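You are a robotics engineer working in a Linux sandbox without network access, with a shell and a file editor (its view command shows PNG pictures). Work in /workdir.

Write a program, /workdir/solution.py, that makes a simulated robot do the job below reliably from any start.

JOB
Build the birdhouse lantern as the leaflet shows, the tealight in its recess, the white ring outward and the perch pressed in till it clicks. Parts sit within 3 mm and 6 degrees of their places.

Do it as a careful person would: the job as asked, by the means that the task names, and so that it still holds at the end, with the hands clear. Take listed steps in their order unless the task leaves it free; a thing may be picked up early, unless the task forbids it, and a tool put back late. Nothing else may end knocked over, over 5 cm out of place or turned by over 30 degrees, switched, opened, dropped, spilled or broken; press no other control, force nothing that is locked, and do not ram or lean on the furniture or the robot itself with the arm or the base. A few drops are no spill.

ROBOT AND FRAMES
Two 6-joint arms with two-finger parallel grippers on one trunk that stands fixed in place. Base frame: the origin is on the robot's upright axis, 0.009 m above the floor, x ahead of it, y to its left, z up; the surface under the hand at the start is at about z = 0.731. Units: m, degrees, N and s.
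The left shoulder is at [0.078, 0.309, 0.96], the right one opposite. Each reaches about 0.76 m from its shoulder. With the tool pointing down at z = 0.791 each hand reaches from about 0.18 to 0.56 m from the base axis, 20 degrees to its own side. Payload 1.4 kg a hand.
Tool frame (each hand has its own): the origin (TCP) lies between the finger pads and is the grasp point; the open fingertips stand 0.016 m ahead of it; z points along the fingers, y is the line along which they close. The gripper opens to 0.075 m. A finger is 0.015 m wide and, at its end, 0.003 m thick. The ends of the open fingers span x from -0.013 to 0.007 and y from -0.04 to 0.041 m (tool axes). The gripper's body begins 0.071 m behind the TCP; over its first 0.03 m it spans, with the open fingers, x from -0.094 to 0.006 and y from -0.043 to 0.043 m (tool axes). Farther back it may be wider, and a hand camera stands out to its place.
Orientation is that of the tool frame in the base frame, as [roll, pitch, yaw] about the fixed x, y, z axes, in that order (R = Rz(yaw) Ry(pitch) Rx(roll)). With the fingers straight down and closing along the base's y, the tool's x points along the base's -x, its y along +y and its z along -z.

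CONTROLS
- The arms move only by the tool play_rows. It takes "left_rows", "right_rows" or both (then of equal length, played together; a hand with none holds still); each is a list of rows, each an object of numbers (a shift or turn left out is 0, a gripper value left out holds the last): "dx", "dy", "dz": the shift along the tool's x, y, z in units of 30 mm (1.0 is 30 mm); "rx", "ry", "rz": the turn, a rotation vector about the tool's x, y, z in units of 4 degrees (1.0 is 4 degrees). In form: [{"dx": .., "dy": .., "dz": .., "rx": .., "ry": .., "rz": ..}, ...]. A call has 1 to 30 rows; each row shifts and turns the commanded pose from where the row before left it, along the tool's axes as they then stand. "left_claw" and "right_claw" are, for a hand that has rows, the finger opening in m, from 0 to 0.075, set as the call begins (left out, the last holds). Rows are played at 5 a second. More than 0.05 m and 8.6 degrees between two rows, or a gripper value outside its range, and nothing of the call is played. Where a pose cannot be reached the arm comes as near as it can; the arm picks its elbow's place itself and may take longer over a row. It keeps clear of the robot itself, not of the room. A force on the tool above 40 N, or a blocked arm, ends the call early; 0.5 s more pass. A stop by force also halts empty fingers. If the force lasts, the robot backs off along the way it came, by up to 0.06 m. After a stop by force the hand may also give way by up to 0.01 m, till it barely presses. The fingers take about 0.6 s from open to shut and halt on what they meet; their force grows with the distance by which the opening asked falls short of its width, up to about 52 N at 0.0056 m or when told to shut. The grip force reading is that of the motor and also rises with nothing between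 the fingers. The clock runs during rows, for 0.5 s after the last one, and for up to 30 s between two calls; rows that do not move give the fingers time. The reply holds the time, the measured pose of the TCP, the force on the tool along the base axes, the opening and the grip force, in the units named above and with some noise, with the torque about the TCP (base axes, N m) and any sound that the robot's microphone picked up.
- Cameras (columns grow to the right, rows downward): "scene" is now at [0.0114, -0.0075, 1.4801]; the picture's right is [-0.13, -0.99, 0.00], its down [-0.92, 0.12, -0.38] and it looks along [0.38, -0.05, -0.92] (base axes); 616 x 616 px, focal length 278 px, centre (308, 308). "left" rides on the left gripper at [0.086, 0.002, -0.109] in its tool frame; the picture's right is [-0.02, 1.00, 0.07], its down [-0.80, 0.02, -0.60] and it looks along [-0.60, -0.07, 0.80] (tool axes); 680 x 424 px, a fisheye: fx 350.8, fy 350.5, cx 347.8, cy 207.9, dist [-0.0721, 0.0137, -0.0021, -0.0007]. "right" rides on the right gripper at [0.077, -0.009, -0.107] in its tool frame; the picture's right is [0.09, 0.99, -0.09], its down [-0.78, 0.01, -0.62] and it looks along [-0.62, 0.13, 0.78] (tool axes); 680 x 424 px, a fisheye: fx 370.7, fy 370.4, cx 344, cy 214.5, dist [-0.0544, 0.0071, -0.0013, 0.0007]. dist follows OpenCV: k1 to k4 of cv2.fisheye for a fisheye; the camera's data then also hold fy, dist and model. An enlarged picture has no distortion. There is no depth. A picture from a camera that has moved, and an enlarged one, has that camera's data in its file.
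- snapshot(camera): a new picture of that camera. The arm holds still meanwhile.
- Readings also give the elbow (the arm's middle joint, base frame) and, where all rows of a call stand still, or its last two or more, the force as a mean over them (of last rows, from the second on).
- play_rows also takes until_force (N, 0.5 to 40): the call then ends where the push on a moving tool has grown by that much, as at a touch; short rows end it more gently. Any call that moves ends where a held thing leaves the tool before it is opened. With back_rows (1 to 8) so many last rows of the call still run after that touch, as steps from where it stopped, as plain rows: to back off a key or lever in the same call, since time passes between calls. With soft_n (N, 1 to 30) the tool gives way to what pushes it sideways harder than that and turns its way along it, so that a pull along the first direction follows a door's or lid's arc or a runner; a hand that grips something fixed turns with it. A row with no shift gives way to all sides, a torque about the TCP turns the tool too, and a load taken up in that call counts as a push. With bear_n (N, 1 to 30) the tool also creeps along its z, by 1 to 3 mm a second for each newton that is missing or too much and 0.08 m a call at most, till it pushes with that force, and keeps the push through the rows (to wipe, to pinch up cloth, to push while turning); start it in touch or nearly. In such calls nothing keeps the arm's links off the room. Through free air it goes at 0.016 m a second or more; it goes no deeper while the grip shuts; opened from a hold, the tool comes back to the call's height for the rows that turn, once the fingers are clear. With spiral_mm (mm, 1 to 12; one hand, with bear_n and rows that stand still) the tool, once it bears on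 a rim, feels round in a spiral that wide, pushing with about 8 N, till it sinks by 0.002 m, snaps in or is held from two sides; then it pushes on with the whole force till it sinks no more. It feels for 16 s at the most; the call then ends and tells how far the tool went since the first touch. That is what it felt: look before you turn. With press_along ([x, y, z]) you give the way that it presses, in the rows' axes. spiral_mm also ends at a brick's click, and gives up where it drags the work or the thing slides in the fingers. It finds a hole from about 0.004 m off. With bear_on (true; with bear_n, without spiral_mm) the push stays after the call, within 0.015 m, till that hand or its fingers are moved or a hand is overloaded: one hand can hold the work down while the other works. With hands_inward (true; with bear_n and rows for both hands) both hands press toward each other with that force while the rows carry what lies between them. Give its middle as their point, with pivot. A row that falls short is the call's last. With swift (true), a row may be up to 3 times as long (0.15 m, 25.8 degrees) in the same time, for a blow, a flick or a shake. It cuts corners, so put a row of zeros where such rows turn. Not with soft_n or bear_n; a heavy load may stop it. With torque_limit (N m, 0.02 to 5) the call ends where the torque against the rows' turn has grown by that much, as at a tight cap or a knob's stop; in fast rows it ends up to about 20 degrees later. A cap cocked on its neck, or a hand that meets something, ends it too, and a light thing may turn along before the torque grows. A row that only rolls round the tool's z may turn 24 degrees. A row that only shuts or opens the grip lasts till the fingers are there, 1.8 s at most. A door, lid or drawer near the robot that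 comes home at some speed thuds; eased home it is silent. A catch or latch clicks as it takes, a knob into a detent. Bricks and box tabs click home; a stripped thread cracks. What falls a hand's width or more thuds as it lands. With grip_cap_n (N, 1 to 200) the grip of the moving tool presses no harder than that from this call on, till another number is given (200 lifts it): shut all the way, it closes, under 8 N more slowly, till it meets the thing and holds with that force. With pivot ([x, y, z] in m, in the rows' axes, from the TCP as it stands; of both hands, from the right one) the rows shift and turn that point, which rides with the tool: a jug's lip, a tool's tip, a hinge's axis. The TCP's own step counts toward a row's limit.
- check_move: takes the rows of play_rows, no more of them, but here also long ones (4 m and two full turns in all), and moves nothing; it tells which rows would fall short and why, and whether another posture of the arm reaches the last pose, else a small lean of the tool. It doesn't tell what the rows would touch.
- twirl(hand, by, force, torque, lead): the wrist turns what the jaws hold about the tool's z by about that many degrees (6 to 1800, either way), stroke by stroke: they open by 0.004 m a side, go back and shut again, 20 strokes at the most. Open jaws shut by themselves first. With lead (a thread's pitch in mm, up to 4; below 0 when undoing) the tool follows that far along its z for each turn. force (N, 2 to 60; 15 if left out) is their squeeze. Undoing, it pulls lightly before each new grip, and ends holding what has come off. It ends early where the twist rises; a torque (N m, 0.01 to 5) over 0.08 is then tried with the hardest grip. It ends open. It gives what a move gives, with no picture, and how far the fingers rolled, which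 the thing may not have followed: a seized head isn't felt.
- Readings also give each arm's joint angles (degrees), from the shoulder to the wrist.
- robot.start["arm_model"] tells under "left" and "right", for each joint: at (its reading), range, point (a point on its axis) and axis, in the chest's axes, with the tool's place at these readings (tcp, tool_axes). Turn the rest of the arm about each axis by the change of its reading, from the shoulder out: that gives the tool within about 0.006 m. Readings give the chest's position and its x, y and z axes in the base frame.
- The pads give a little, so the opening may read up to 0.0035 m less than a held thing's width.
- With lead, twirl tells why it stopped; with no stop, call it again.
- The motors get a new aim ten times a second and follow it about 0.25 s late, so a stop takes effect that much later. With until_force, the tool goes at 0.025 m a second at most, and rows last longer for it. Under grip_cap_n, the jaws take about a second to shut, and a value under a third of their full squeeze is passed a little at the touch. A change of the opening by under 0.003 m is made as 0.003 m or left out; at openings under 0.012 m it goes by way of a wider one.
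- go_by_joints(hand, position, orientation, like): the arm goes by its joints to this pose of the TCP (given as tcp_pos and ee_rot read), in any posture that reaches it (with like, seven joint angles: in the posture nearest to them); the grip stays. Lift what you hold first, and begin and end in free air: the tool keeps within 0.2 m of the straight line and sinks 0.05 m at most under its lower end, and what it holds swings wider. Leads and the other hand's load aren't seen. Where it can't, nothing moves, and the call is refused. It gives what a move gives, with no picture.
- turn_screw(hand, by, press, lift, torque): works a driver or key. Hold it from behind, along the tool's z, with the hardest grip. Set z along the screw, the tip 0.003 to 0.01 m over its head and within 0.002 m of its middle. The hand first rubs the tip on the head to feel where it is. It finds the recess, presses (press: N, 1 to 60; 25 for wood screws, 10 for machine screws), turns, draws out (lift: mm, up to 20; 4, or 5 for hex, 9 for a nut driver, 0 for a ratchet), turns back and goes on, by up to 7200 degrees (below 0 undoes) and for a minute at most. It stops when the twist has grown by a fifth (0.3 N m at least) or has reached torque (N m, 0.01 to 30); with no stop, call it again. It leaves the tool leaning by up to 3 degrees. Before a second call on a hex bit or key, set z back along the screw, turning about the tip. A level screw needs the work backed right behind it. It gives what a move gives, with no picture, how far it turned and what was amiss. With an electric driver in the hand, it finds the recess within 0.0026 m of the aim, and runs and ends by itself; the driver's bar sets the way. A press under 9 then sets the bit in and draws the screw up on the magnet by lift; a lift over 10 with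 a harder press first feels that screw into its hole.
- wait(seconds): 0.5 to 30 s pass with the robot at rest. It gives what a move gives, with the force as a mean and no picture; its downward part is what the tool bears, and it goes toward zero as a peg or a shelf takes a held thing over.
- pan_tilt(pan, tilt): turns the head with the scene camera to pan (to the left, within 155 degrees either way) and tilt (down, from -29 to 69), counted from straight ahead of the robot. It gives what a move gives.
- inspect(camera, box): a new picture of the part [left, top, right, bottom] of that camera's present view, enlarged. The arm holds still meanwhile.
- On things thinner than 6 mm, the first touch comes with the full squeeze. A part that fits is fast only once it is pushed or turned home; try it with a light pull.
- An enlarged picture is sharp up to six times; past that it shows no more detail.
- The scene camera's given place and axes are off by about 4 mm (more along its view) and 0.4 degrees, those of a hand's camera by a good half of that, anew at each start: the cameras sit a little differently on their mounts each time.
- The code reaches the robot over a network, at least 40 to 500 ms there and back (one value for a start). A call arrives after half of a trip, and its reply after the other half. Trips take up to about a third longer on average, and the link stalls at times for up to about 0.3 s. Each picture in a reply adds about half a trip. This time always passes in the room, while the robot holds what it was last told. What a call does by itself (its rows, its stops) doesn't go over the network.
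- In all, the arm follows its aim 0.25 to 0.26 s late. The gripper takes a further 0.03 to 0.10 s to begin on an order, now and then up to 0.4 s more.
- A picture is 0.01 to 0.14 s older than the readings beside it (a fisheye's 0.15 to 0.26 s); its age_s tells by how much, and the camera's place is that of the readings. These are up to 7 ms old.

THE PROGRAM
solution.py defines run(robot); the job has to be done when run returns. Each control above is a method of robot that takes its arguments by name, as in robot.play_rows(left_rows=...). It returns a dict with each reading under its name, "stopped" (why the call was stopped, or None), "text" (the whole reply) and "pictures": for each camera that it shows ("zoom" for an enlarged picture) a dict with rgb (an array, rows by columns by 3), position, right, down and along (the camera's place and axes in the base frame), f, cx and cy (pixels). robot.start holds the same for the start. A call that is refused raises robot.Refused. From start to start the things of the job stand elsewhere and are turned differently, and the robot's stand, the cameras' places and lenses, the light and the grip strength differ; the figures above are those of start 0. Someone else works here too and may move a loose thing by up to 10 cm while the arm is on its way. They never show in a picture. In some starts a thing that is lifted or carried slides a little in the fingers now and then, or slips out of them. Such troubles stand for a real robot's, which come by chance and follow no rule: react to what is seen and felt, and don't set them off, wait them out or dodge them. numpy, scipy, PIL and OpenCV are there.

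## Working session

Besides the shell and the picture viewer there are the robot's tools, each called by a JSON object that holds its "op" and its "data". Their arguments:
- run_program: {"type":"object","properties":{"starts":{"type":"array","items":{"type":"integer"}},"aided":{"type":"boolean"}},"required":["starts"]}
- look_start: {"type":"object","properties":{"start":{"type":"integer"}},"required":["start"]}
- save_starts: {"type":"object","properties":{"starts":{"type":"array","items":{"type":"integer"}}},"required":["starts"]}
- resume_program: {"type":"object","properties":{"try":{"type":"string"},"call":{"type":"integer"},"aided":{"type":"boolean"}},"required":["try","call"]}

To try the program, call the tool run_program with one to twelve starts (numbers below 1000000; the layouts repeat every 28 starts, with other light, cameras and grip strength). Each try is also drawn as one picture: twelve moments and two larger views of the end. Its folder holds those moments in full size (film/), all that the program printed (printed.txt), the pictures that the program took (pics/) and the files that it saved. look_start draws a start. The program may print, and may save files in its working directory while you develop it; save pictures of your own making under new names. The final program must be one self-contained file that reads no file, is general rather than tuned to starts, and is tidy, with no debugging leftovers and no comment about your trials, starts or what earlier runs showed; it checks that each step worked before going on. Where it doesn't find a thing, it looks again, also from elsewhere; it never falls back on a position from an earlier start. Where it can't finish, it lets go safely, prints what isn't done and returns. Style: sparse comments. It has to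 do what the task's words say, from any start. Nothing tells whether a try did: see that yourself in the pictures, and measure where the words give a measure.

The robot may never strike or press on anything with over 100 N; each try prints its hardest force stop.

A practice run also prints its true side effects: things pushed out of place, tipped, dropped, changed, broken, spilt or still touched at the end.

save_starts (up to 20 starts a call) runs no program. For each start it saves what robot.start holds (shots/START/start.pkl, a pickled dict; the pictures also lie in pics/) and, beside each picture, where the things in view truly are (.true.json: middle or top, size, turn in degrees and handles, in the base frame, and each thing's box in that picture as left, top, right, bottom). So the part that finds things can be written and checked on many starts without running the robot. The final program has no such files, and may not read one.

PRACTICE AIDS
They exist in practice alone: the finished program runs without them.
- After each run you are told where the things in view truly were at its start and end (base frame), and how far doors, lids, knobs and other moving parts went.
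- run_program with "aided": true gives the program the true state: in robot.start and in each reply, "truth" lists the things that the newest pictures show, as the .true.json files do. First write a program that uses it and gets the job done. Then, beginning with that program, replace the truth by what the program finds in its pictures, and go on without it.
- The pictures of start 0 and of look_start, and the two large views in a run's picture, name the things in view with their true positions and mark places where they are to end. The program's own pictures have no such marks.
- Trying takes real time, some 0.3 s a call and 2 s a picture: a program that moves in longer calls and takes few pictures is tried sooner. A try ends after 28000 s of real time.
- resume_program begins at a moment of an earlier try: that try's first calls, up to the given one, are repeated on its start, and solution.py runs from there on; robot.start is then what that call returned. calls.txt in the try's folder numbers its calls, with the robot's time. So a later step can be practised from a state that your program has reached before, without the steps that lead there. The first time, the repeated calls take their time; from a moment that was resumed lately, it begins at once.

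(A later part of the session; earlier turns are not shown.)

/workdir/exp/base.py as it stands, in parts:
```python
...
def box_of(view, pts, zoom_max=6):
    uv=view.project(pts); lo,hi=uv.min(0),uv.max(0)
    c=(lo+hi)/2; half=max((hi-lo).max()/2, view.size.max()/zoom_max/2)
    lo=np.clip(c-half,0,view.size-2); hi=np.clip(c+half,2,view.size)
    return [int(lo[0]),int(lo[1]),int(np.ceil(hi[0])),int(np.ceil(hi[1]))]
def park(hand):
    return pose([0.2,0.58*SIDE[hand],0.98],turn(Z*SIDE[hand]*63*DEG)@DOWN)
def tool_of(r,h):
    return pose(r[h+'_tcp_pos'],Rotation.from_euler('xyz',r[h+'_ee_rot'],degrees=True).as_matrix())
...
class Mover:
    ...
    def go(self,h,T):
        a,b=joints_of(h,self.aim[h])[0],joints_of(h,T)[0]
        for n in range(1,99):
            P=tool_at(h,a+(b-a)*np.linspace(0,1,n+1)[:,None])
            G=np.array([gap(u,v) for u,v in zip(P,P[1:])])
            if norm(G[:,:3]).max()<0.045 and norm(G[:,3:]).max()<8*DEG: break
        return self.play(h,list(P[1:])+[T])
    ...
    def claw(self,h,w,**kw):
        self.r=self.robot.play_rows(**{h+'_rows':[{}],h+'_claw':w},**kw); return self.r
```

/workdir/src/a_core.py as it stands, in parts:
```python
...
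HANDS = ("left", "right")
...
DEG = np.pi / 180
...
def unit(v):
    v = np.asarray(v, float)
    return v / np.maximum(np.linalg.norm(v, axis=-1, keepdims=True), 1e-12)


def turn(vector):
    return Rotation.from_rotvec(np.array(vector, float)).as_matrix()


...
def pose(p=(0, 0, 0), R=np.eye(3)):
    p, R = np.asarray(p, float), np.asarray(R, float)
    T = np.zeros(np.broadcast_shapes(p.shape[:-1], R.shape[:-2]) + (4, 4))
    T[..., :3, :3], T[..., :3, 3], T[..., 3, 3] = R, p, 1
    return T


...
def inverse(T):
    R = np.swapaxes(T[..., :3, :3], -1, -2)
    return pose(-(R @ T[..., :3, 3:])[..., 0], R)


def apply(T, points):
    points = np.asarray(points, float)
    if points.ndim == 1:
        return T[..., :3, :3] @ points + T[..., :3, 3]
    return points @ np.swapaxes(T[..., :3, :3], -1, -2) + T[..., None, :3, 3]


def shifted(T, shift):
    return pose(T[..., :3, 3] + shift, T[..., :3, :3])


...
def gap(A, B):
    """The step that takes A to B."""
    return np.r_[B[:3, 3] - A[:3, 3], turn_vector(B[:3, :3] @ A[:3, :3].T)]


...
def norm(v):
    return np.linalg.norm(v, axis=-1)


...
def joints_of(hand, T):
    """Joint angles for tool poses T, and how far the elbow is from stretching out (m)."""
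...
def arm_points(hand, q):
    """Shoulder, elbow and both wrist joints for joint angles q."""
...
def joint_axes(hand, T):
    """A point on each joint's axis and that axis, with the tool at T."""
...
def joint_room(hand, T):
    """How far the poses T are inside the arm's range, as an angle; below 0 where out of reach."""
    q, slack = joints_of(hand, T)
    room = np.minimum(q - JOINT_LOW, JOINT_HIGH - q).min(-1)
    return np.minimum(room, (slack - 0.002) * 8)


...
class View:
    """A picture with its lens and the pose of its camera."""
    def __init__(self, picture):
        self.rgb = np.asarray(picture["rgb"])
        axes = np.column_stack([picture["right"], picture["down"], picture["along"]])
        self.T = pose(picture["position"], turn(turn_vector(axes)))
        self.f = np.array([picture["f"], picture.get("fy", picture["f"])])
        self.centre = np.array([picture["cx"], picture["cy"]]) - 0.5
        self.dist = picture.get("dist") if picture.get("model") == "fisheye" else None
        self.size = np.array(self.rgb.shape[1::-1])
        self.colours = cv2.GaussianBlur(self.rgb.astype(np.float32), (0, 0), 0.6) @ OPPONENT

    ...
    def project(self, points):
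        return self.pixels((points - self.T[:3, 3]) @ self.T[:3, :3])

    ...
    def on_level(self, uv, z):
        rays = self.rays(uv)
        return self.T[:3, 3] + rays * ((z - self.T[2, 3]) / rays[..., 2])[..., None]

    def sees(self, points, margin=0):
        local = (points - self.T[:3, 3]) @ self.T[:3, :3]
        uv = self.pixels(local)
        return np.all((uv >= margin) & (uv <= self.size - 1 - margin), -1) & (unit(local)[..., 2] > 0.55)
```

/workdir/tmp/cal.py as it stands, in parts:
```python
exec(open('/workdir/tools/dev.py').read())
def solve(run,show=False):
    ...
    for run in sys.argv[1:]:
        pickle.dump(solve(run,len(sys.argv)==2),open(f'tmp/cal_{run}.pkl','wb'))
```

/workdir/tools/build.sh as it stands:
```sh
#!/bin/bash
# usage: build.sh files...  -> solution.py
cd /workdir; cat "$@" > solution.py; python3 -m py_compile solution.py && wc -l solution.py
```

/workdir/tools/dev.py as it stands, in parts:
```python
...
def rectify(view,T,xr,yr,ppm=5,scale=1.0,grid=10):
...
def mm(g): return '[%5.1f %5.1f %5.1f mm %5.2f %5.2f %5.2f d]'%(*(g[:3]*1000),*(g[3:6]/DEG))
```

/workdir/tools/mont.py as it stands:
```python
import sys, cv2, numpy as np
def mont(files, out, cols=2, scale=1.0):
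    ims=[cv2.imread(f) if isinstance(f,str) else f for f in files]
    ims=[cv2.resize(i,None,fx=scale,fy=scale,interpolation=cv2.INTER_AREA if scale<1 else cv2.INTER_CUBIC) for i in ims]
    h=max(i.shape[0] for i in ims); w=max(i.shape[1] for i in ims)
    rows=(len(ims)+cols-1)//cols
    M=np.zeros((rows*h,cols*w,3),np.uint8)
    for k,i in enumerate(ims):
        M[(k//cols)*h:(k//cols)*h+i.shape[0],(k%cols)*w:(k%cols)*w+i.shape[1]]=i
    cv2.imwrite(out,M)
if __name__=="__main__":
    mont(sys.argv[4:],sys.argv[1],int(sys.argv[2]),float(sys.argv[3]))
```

View /workdir/tmp/a.png

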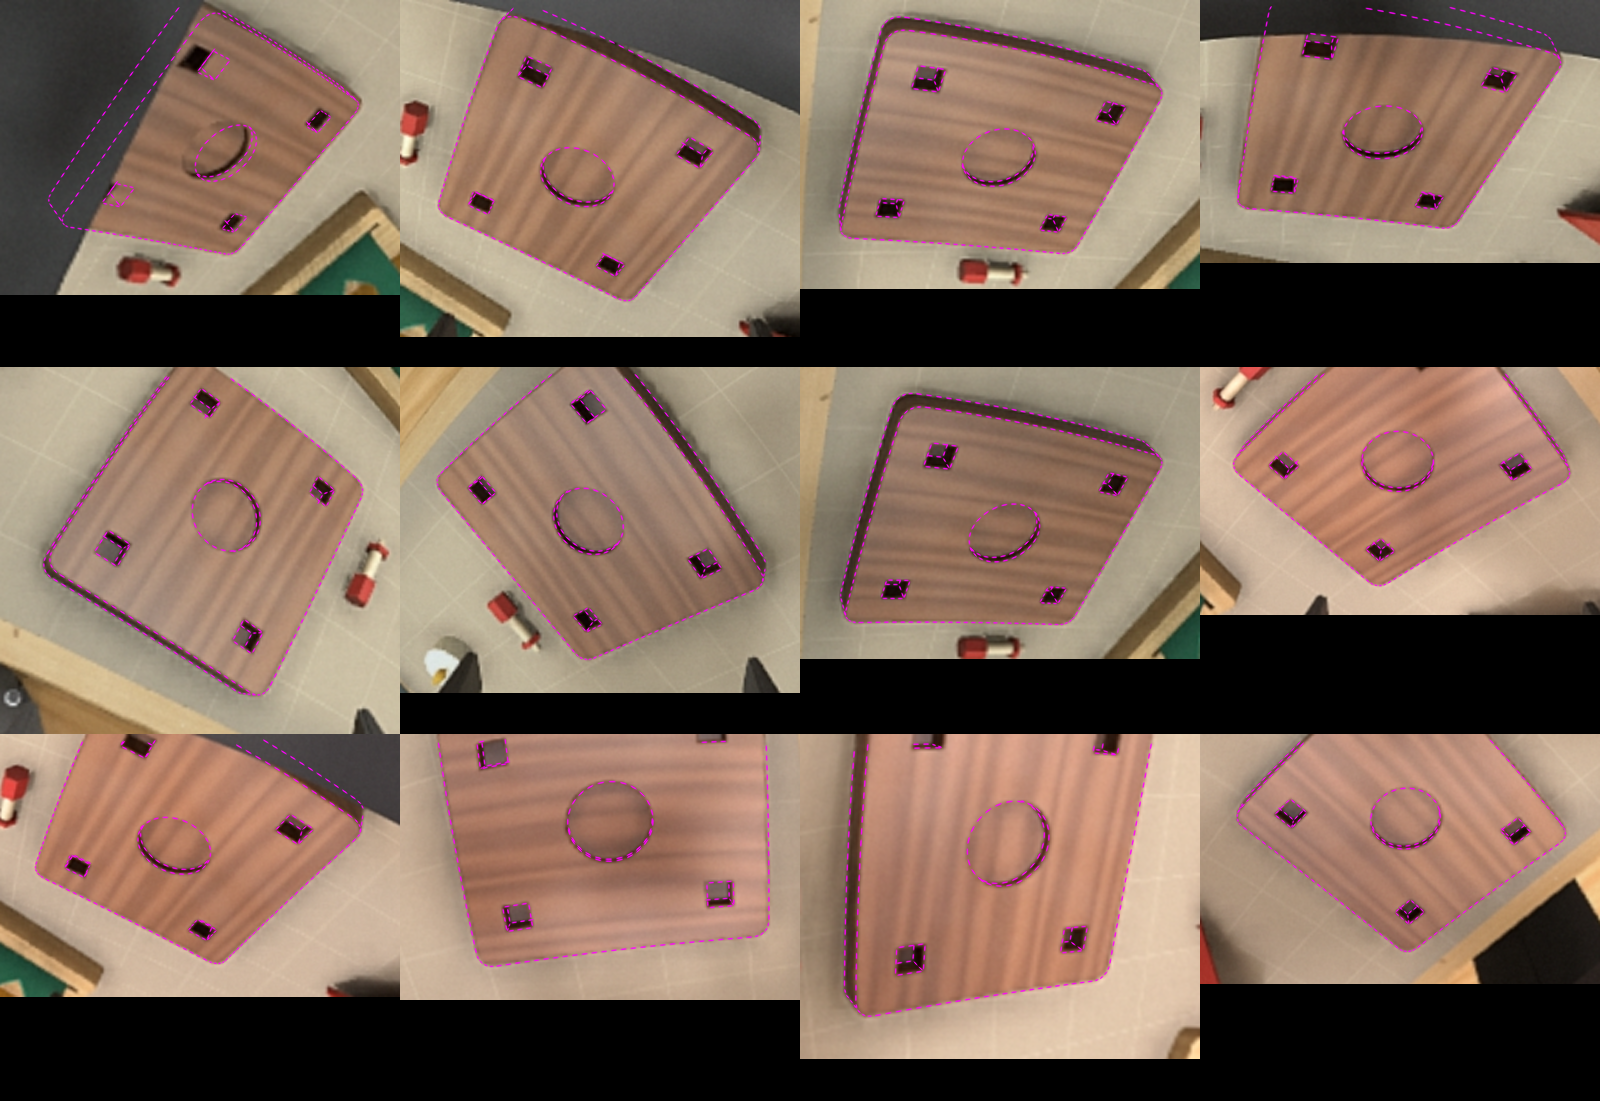

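```bash
cd /workdir; cat > tmp/err.py <<'EOF'
exec(open('/workdir/tools/dev.py').read())
def basis(h,M,C,sag=True):
    P,A=joint_axes(h,M); c=C[:3,3]
    J=np.c_[np.cross(A,c-P),A].T
    pts=arm_points(h,joints_of(h,M)[0])
    cm=[(pts[0]+pts[1])/2,(pts[1]+pts[2])/2,(pts[2]+pts[3])/2,apply(M,[-0.03,0,-0.11])]; ms=[1.4,1.0,0.8,0.7]
    first=[0,0,1,2,3,3]
    tau=np.array([sum(m*np.cross(p-P[j],-9.81*Z)@A[j] for m,p in list(zip(ms,cm))[first[j]:]) for j in range(6)])
    mount=np.kron(np.eye(2),M[:3,:3])
    return np.hstack([J,J*tau,mount]),tau
for run in sys.argv[1:]:
  out=[o for o in pickle.load(open(f'tmp/cal_{run}.pkl','rb')) if o[5]>0.85]
  for name,sg,fs in (('offsets',1e-6,1e-3),('sag',0.02,1e-3)):
    sig=np.r_[np.tile(np.r_[[2*DEG]*6,[sg]*6,[0.002]*3,[0.25*DEG]*3],2),[fs]*3,0.5*DEG,0.004]
    rows=[];ys=[];Ws=[]
    c0=np.mean([o[3][:3,3] for o in out],0)*[1,1,0]+[0,0,0.74]
    for h,M,T0,T1,cov,sup,r in out:
        B=np.zeros((6,41)); k=HANDS.index(h)*18; B[:,k:k+18]=basis(h,M,T0)[0]
        B[:3,36:39]=np.eye(3); B[:,39]=np.r_[np.cross(Z,T0[:3,3]-c0),Z]; B[:3,40]=T0[:3,3]-c0
        rows.append(B);ys.append(gap(T0,T1));Ws.append(np.linalg.inv(cov*0.3+np.diag([0.0005**2]*3+[(0.15*DEG)**2]*3)))
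    w=np.ones(len(out))
    for it in range(5):
        H=np.diag(sig**-2.)+sum(k*B.T@W@B for k,B,W in zip(w,rows,Ws)); x=np.linalg.solve(H,sum(k*B.T@W@y for k,B,W,y in zip(w,rows,Ws,ys)))
        chi=np.array([(y-B@x)@W@(y-B@x) for B,W,y in zip(rows,Ws,ys)]); w=1/(1+chi/20)
    print(run,name,'median chi',np.median(chi))
    for k in (0,18): print('  off',(x[k:k+6]/DEG).round(2),'sag d/Nm',(x[k+6:k+12]/DEG).round(2),'mount',mm(x[k+12:k+18]))
  if len(sys.argv)==2:
    for o,B,y,c in zip(out,rows,ys,chi): print(o[0],mm(y-B@x),round(c,1),basis(*o[:3])[1].round(2))
EOF
python3 tmp/err.py 008_start0
```

```text
008_start0 offsets median chi 11.693982141218894
  off [ 0.39  0.35  0.25  1.91  2.01 -1.13] sag d/Nm [ 0. -0.  0.  0.  0.  0.] mount [  1.3   1.1   2.9 mm -0.29 -0.07 -0.02 d]
  off [ 0.43  0.61  0.18 -0.58  0.04  1.35] sag d/Nm [ 0.  0.  0.  0. -0.  0.] mount [  5.1   0.9  -2.5 mm  0.06 -0.50 -0.06 d]
008_start0 sag median chi 7.6509622458170785
  off [ 0.41  0.86  0.88  2.    2.09 -1.05] sag d/Nm [ 0.   -0.05 -0.19  0.64  0.18  0.23] mount [  1.5   1.2   3.4 mm -0.25 -0.09 -0.02 d]
  off [ 0.36  0.57  1.23 -0.73  0.06  1.52] sag d/Nm [ 0.    0.02 -0.2   0.79 -2.02  0.36] mount [  4.6   0.8  -3.2 mm  0.06 -0.51 -0.06 d]
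left [ -0.1   0.1  -0.1 mm  0.16  0.09 -0.09 d] 1.8 [ 0.    7.39  5.2   0.35 -0.01 -0.03]
left [ -1.3  -0.3   0.3 mm -0.17 -0.24  0.06 d] 4.0 [0.   7.85 5.14 0.25 0.11 0.01]
left [ -0.6   0.4  -0.0 mm -0.16 -0.04 -0.11 d] 2.2 [ 0.    6.24  5.34  0.44 -0.05  0.02]
left [  0.4   1.4  -0.1 mm -0.06  0.16 -0.10 d] 2.2 [ 0.    9.1   5.03  0.1  -0.22  0.04]
left [ -0.7  -1.3  -0.9 mm  0.18 -0.28  0.18 d] 5.9 [ 0.    7.21  5.24  0.4   0.05 -0.03]
left [  0.9   0.6  -0.8 mm -0.06  0.02  0.09 d] 3.6 [ 0.    6.97  4.8   0.21 -0.28  0.04]
left [  0.8  -2.1   1.8 mm  0.42 -0.06  0.07 d] 12.3 [ 0.   10.89  5.01  0.07 -0.06  0.01]
left [  1.6  -0.5  -0.5 mm  0.09  0.30 -0.14 d] 4.8 [ 0.   10.68  5.    0.05  0.13 -0.03]
left [ 11.5 -10.9   4.4 mm  1.96  2.17  0.79 d] 105.0 [ 0.    9.27  5.08  0.18  0.15 -0.01]
left [ -0.1   0.1   0.1 mm -0.04  0.04  0.12 d] 0.8 [ 0.    5.99  5.3   0.44 -0.11  0.03]
left [  0.1  -0.2   0.6 mm  0.02  0.04  0.01 d] 0.6 [ 0.    7.85  4.89  0.19 -0.24  0.06]
right [ -0.7   0.4  -0.3 mm -0.11 -0.15 -0.00 d] 1.1 [ 0.    4.79  5.01  0.19 -0.    0.  ]
right [ -3.1   1.8  -2.0 mm -0.40 -0.58 -0.33 d] 12.1 [ 0.    5.96  4.98  0.07 -0.01 -0.  ]
right [ -0.3  -2.5  -2.0 mm -0.03 -0.01  0.08 d] 19.9 [ 0.    5.45  4.76  0.    0.12 -0.02]
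right [  2.7  -2.0  -0.7 mm  0.41  0.18  0.27 d] 7.7 [ 0.    4.33  4.97  0.13 -0.13  0.03]
right [  5.0  -2.0  -1.7 mm  0.86  1.20  0.11 d] 32.6 [ 0.    8.15  4.79 -0.14  0.05 -0.  ]
right [  0.5  -1.6  -0.9 mm  0.36  0.01 -0.05 d] 3.1 [ 0.    5.9   4.9  -0.03 -0.12  0.03]
right [  0.6   0.2   1.3 mm  0.05  0.07  0.19 d] 3.3 [ 0.    4.13  4.91  0.03 -0.19  0.04]
right [  9.9   2.4   2.4 mm -0.22  1.83 -0.14 d] 56.9 [ 0.    7.17  4.69 -0.18  0.2   0.  ]
right [ -4.4   1.5   3.9 mm -0.26 -0.82 -0.31 d] 17.7 [ 0.    7.27  4.87 -0.08  0.03  0.01]
right [ -3.3   0.4  -3.2 mm -0.37 -0.48  0.06 d] 21.4 [ 0.    4.83  5.04  0.1   0.05 -0.01]
right [ -3.5   3.4  -2.7 mm -0.72 -0.51 -0.47 d] 23.2 [ 0.    6.72  4.68 -0.19  0.2  -0.03]
right [  5.0   3.4   0.1 mm -0.58  0.52 -0.63 d] 25.1 [ 0.    8.16  4.73 -0.17 -0.07 -0.01]
right [  0.4   1.4   1.8 mm -0.27 -0.04  0.04 d] 7.9 [ 0.    3.51  5.13  0.29  0.02 -0.01]
right [ -2.9   1.7  -2.4 mm -0.38 -0.63 -0.09 d] 12.1 [ 0.    6.55  4.91  0.   -0.01 -0.01]
```

```bash
cd /workdir; cat > exp/close.py <<'EOF'
def look_pose(h,mount,c,az,el,dist,rng):
    best=None
    d=np.array([np.cos(az)*np.cos(el),np.sin(az)*np.cos(el),np.sin(el)])
    eye=c+d*dist
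    for k in range(1500):
        ray=unit([rng.uniform(-0.45,0.45),rng.uniform(-0.32,-0.18),1])
        R=turn(d*rng.uniform(-np.pi,np.pi))@Rotation.align_vectors([-d],[ray])[0].as_matrix()
        T=pose(eye,R)@inverse(mount)
        pts=apply(T,np.array([[0,.04,.016],[0,-.04,.016],[-.094,.05,-.07],[-.094,-.05,-.07],[.1,0,-.1]]))
        if pts[:,2].min()<0.875 and not (pts[:,2].min()>0.785 and pts[:,0].max()<0.39 and pts[:,1].max()<0.0): continue
        s=min(joint_room(h,T),0.3)
        if s>0.05 and (best is None or s>best[0]): best=(s,T)
    return best and best[1]
def run(robot):
    m=Mover(robot); rng=np.random.default_rng(0)
    data={'start':dict(robot.start),'grip':[],'close':[]}
    things=robot.start['truth']
    mount={h:inverse(tool_of(robot.start,h))@View(robot.start['pictures'][h]).T for h in HANDS}
    for h in HANDS: m.go(h,park(h))
    sc=View(robot.snapshot(camera='scene')['pictures']['scene'])
    h='right'
    for name,ax in (('x',X),('-x',-X),('y',Y),('-y',-Y),('xy',unit([1,1,0])),('x-y',unit([1,-1,0])),('z',-Z),('xz',unit([1,0,-1]))):
        best=None
        for k in range(4000):
            p=rng.uniform([0.2,-0.3,1.02],[0.5,0.1,1.25]); d=unit(p-sc.T[:3,3])
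            R=turn(d*rng.uniform(-np.pi,np.pi))@Rotation.align_vectors([d],[ax])[0].as_matrix()
            T=pose(p+R@[0.01,0,0.08],R); s=joint_room(h,T)
            if norm(p-sc.T[:3,3])>0.42 and (best is None or s>best[0]): best=(s,T,p)
        print(name,best[0])
        if best[0]<0.03: continue
        m.go(h,best[1])
        for w in (0.075,0.0) if name in('x','-x','z') else (0.075,):
            r=m.claw(h,w)
            data['grip'].append((name,w,r,robot.inspect(camera='scene',box=box_of(sc,best[2]+cube*0.1))['pictures']['zoom']))
        m.claw(h,0.075)
    m.go(h,park(h))
    def cen(n): return np.array([t['centre'] for t in things if t['name']==n][-1 if n!='corner post' else 2])
    for name,h,rad in (('perch','right',.03),('battery tealight','right',.03),('wooden bird','right',.035),('birdhouse floor','right',.07),('entrance wall','right',.06),('low wall','right',.06),('corner post','left',.06),('roof','left',.08),('wooden bird','left',.04)):
        c=cen(name); n=0
        if name=='corner post': m.go('right',park('right'))
        for el,az in ((30,180),(35,270),(35,90),(55,225),(55,135),(80,180)):
            T=look_pose(h,mount[h],c,az*DEG,el*DEG,0.2 if rad<0.065 else 0.25,rng)
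            if T is None: T=look_pose(h,mount[h],c,az*DEG,el*DEG,0.28,rng)
            if T is None: continue
            up=shifted(T,Z*max(0,0.92-T[2,3]))
            m.go(h,up); m.go(h,T)
            r=robot.wait(seconds=0.5)
            p=robot.snapshot(camera=h)['pictures'][h]
            z=robot.inspect(camera=h,box=box_of(View(p),c+cube*rad))['pictures']['zoom']
            data['close'].append((name,h,r,p,z)); n+=1
            m.go(h,up)
        print(name,n)
    pickle.dump(data,open('data.pkl','wb'))
EOF
tools/build.sh src/a_core.py exp/base.py exp/close.py
```

```text
291 solution.py
```

{"op": "run_program", "data": {"starts": [0], "aided": true}}

```text
start 0: the program ran to its end; ended at 408 s after 294 calls; force stops 0; side effects: none; picture: runs/010_start0/film.png
truly, at the start (base frame, m): birdhouse floor middle [0.311, -0.108, 0.74], turned 170.0 degrees; corner post middle [0.56, 0.193, 0.785], turned 153.0 degrees; corner post middle [0.625, 0.167, 0.785], turned 159.0 degrees; corner post middle [0.537, 0.134, 0.785], turned 69.0 degrees; corner post middle [0.602, 0.108, 0.785], turned 162.0 degrees; entrance wall middle [0.544, -0.217, 0.802], turned -112.0 degrees; low wall middle [0.481, -0.191, 0.779], turned 68.0 degrees; low wall middle [0.436, -0.302, 0.779], turned 68.0 degrees; gable wall middle [0.499, -0.327, 0.802], turned -112.0 degrees; roof middle [0.367, 0.125, 0.771], turned -35.0 degrees; wooden bird middle [0.588, -0.051, 0.757], turned -135.0 degrees; battery tealight middle [0.311, -0.298, 0.751], turned 70.0 degrees; perch middle [0.327, -0.216, 0.738], turned -100.0 degrees; wall rack middle [0.492, -0.26, 0.741], turned -112.0 degrees; warp roller middle [0.344, 0.355, 0.747], turned 22.0 degrees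; bead cup middle [0.382, 0.517, 0.742], turned -46.0 degrees
truly, at the end (base frame, m): birdhouse floor middle [0.311, -0.108, 0.74], turned 170.0 degrees; corner post middle [0.56, 0.193, 0.785], turned 153.0 degrees; corner post middle [0.625, 0.167, 0.785], turned 159.0 degrees; corner post middle [0.537, 0.134, 0.785], turned 69.0 degrees; corner post middle [0.602, 0.108, 0.785], turned 162.0 degrees; entrance wall middle [0.544, -0.217, 0.802], turned -112.0 degrees; low wall middle [0.481, -0.191, 0.779], turned 68.0 degrees; low wall middle [0.436, -0.302, 0.779], turned 68.0 degrees; gable wall middle [0.499, -0.327, 0.802], turned -112.0 degrees; roof middle [0.367, 0.125, 0.771], turned -35.0 degrees; wooden bird middle [0.588, -0.051, 0.757], turned -135.0 degrees; battery tealight middle [0.311, -0.298, 0.751], turned 70.0 degrees; perch middle [0.327, -0.216, 0.738], turned -100.0 degrees; leaflet middle [0.706, -0.159, 0.858], turned -99.0 degrees; wall rack middle [0.492, -0.26, 0.741], turned -112.0 degrees; napkin holder middle [0.315, -0.53, 0.745], turned -96.0 degrees
x 0.8464613176464895
-x 0.45888350847228154
y 0.12098726296694462
-y 0.7709175920133613
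xy 0.6405716643030765
x-y 0.8731664135526329
z -0.7718513206108706
xz -0.0067842761724565825
MOVE right None [ 2.2  5.  34.4] [ 0.1  0.2 -0.1]
perch 5
MOVE right None [ 6.7 11.6  0.1] [-3.9  6.8  4.5]
MOVE right None [ 6.6  5.3 18.1] [-0.6  1.5  0.9]
MOVE right None [  3.5   2.2 -21.4] [-0.1  0.7  0.2]
battery tealight 6
wooden bird 3
MOVE right None [ 11.4 -36.4  -7.7] [ 12.1   0.6 -16.9]
MOVE right None [ 11.4 -36.3  60.8] [ 12.1   0.5 -16.8]
MOVE right None [ 11.4 -36.3  -7.7] [ 12.1   0.5 -16.8]
MOVE right None [ 0.7  0.7 12.2] [-0.3 -0.2  0.2]
birdhouse floor 5
entrance wall 5
low wall 6
corner post 5
roof 5
wooden bird 3
```

```bash
cd /workdir; cat > tmp/t.py <<'EOF'
exec(open('/workdir/tools/dev.py').read())
d=pickle.load(open('runs/010_start0/data.pkl','rb'))
ims=[]
for name,w,r,p in d['grip']:
    v=View(p); M=tool_of(r,'right')
    if name in('x','-x'): F=pose([-0.02,0,0],np.column_stack([Y,Z,X])); ims.append(rectify(v,M@F,(-110,110),(-210,30),2.6,grid=20))
    if name in('y','-y'): F=pose([0,0,0],np.column_stack([X,Z,-Y])); ims.append(rectify(v,M@F,(-110,130),(-210,30),2.6,grid=20))
mont(ims,'tmp/a.png',3)
print([(i,c[0]) for i,c in enumerate(d['close'])])
EOF
python3 tmp/t.py
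```

```text
[(0, 'perch'), (1, 'perch'), (2, 'perch'), (3, 'perch'), (4, 'perch'), (5, 'battery tealight'), (6, 'battery tealight'), (7, 'battery tealight'), (8, 'battery tealight'), (9, 'battery tealight'), (10, 'battery tealight'), (11, 'wooden bird'), (12, 'wooden bird'), (13, 'wooden bird'), (14, 'birdhouse floor'), (15, 'birdhouse floor'), (16, 'birdhouse floor'), (17, 'birdhouse floor'), (18, 'birdhouse floor'), (19, 'entrance wall'), (20, 'entrance wall'), (21, 'entrance wall'), (22, 'entrance wall'), (23, 'entrance wall'), (24, 'low wall'), (25, 'low wall'), (26, 'low wall'), (27, 'low wall'), (28, 'low wall'), (29, 'low wall'), (30, 'corner post'), (31, 'corner post'), (32, 'corner post'), (33, 'corner post'), (34, 'corner post'), (35, 'roof'), (36, 'roof'), (37, 'roof'), (38, 'roof'), (39, 'roof'), (40, 'wooden bird'), (41, 'wooden bird'), (42, 'wooden bird')]
```

View /workdir/tmp/a.png

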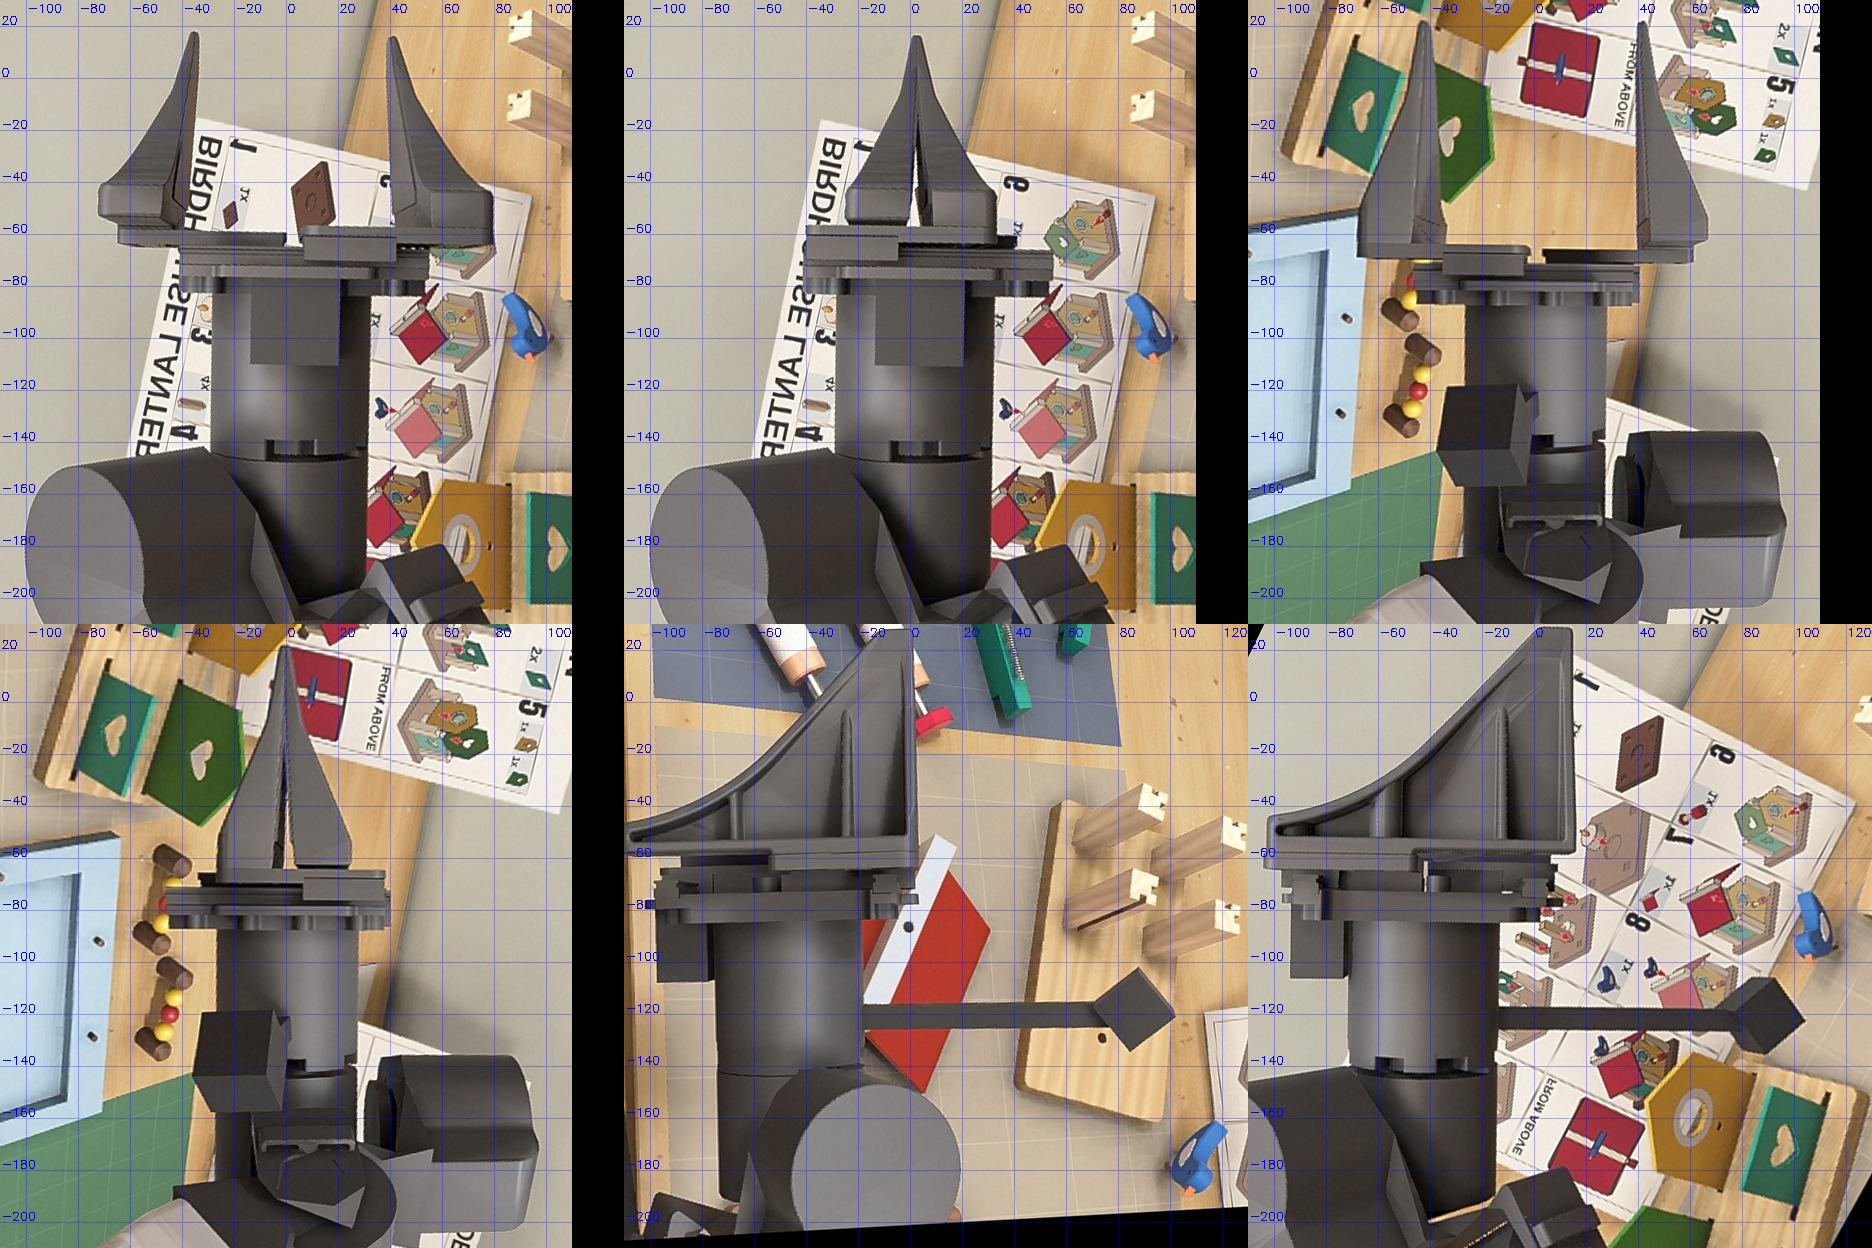

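```bash
cd /workdir; cat > tmp/t.py <<'EOF'
exec(open('/workdir/tools/dev.py').read())
d=pickle.load(open('runs/010_start0/data.pkl','rb'))
ims=[]
for i in (0,1,2,4,5,6,11,12,13,40,41,42,14,19,24,30,31,33,34,35,36,37,38,39):
    im=d['close'][i][4]['rgb'][:,:,::-1].copy(); cv2.putText(im,str(i),(5,45),0,1.6,(0,0,255),3); ims.append(im)
mont(ims,'tmp/a.png',6,0.46)
EOF
python3 tmp/t.py
```

```text
(no output)
```

View /workdir/tmp/a.png

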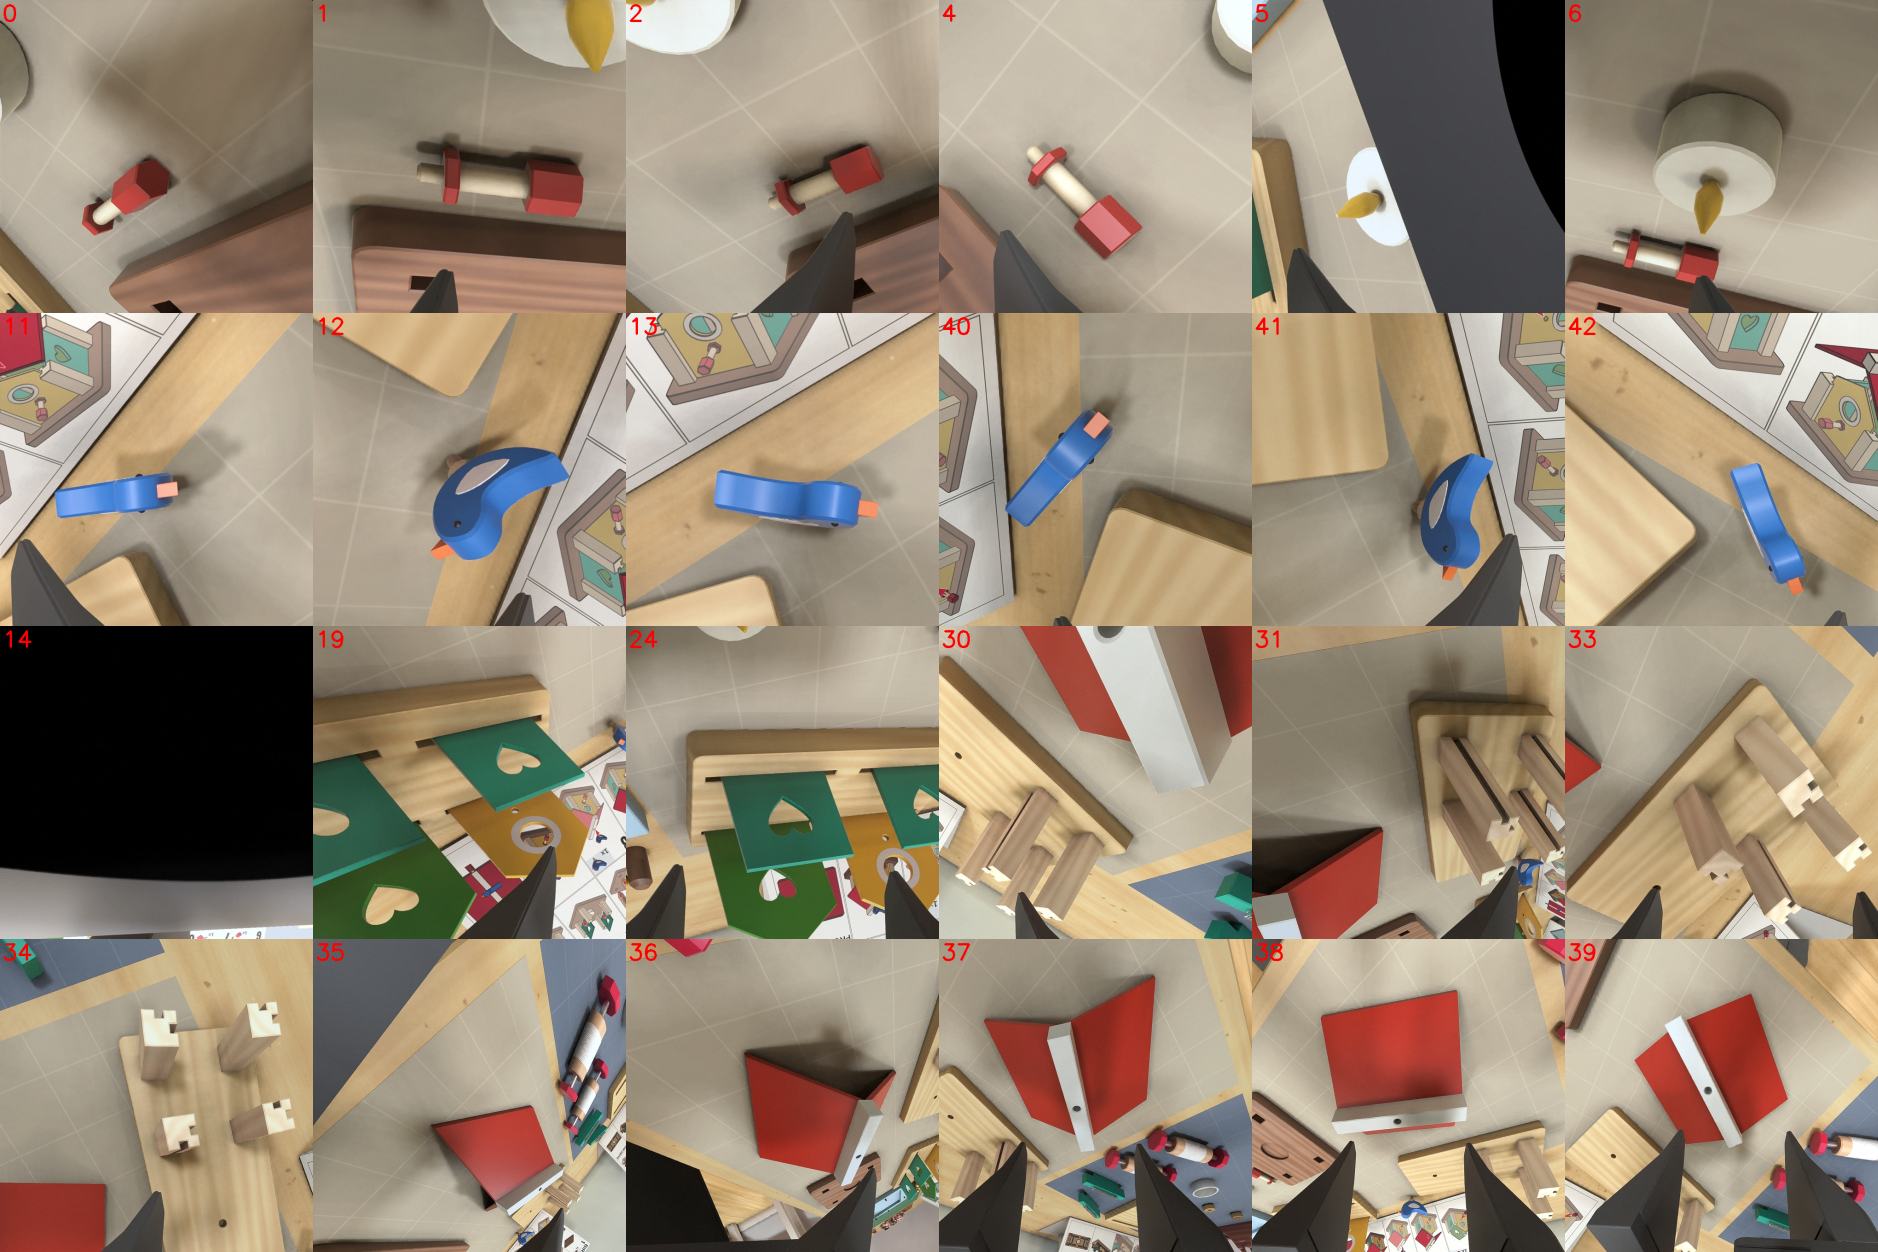

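```bash
cd /workdir; cat > tmp/t.py <<'EOF'
exec(open('/workdir/tools/dev.py').read())
d=pickle.load(open('runs/010_start0/data.pkl','rb'))
e=pickle.load(open('runs/008_start0/data.pkl','rb'))
L=[(c[1],c[3]) for c in d['close']]+[(c[0],c[2]) for c in e['hand']]
ims=[]
for i,(h,p) in enumerate(L):
    im=p['rgb'][:,:,::-1].copy(); cv2.putText(im,str(i),(5,60),0,2.2,(0,0,255),4); ims.append(im)
mont(ims,'tmp/a.png',9,0.3)
for i in (5,14,36,43,45,49,59): print(i,L[i][0],L[i][1]['position'],L[i][1]['along'])
EOF
python3 tmp/t.py
```

```text
5 right [ 0.145  -0.2949  0.8725] [ 0.9725  0.068  -0.2227]
14 right [ 0.0948 -0.1064  0.8678] [ 0.9172  0.2924 -0.2704]
36 left [0.367  0.3552 0.933 ] [ 0.1482 -0.9737 -0.173 ]
43 left [0.0383 0.0462 0.9932] [ 0.4651 -0.7815 -0.4159]
45 left [ 0.087  -0.0886  1.0063] [ 0.8349 -0.0056 -0.5505]
49 left [ 0.0751 -0.1554  0.9778] [ 0.911   0.0831 -0.404 ]
59 right [ 0.0911 -0.0834  0.9796] [ 0.8695  0.1917 -0.4553]
```

View /workdir/tmp/a.png

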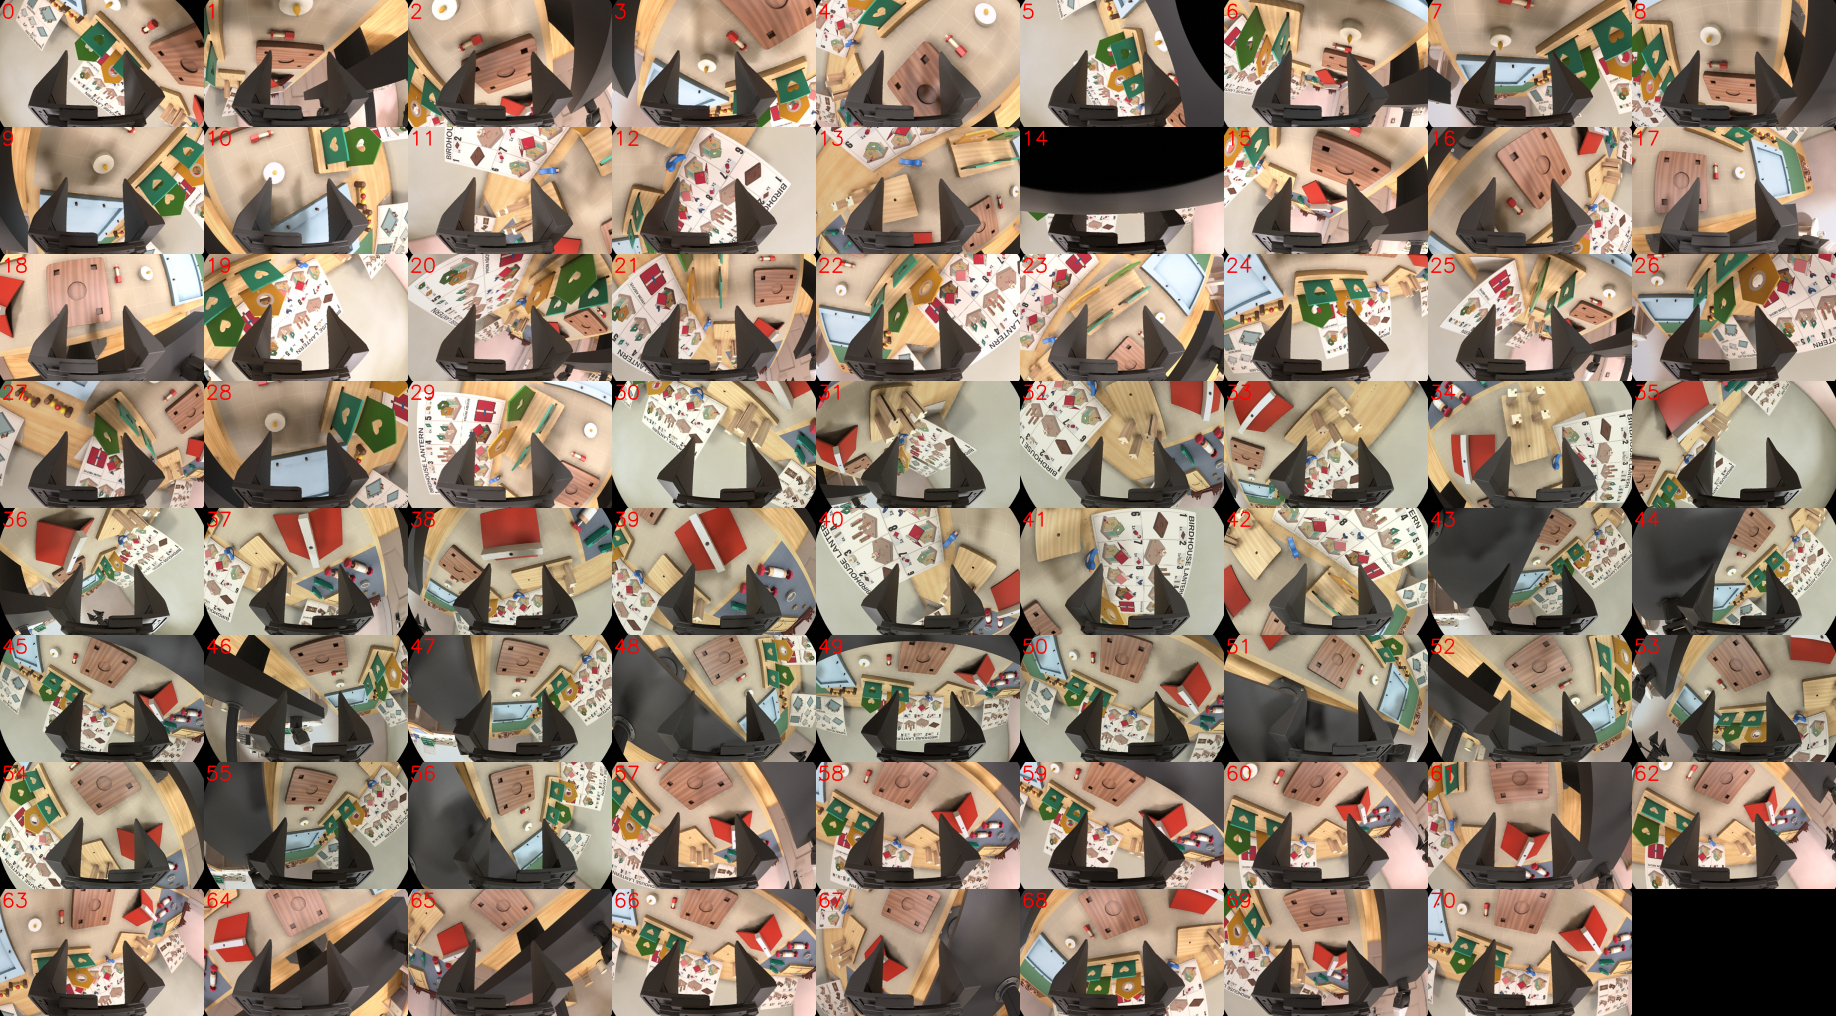

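```bash
cd /workdir; cat > tmp/t.py <<'EOF'
exec(open('/workdir/tools/dev.py').read())
e=pickle.load(open('runs/008_start0/data.pkl','rb'))
v=View(e['scene'])
for z in (0.83,0.85,0.87,0.89):
    print(z,v.on_level(np.array([(93,375),(490,337),(78,506),(521,441)]),z)[:,:2].round(3).tolist())
cal=pickle.load(open('tmp/cal_008_start0.pkl','rb'))
ims=[]
for i in (2,6,16,3,8,22):
    w=View(e['hand'][i][2]); w.T=cal[i][3]; im=w.rgb[:,:,::-1].copy()
    for z,c in ((0.83,(255,0,0)),(0.85,(0,255,0)),(0.87,(0,0,255))):
        a,b=v.on_level(np.array([(93,375),(490,337)]),z)
        P=a+(b-a)*np.linspace(0,1,150)[:,None]
        for u in w.project(P[w.sees(P)]): cv2.circle(im,tuple(u.astype(int)),1,c,-1)
    ims.append(im)
mont(ims,'tmp/a.png',3,0.8)
EOF
python3 tmp/t.py
```

```text
0.83 [[0.174, 0.469], [0.143, -0.471], [-0.082, 0.457], [-0.083, -0.45]]
0.85 [[0.169, 0.454], [0.139, -0.456], [-0.079, 0.443], [-0.08, -0.436]]
0.87 [[0.164, 0.44], [0.135, -0.442], [-0.076, 0.428], [-0.078, -0.423]]
0.89 [[0.159, 0.425], [0.131, -0.428], [-0.073, 0.414], [-0.075, -0.409]]
```

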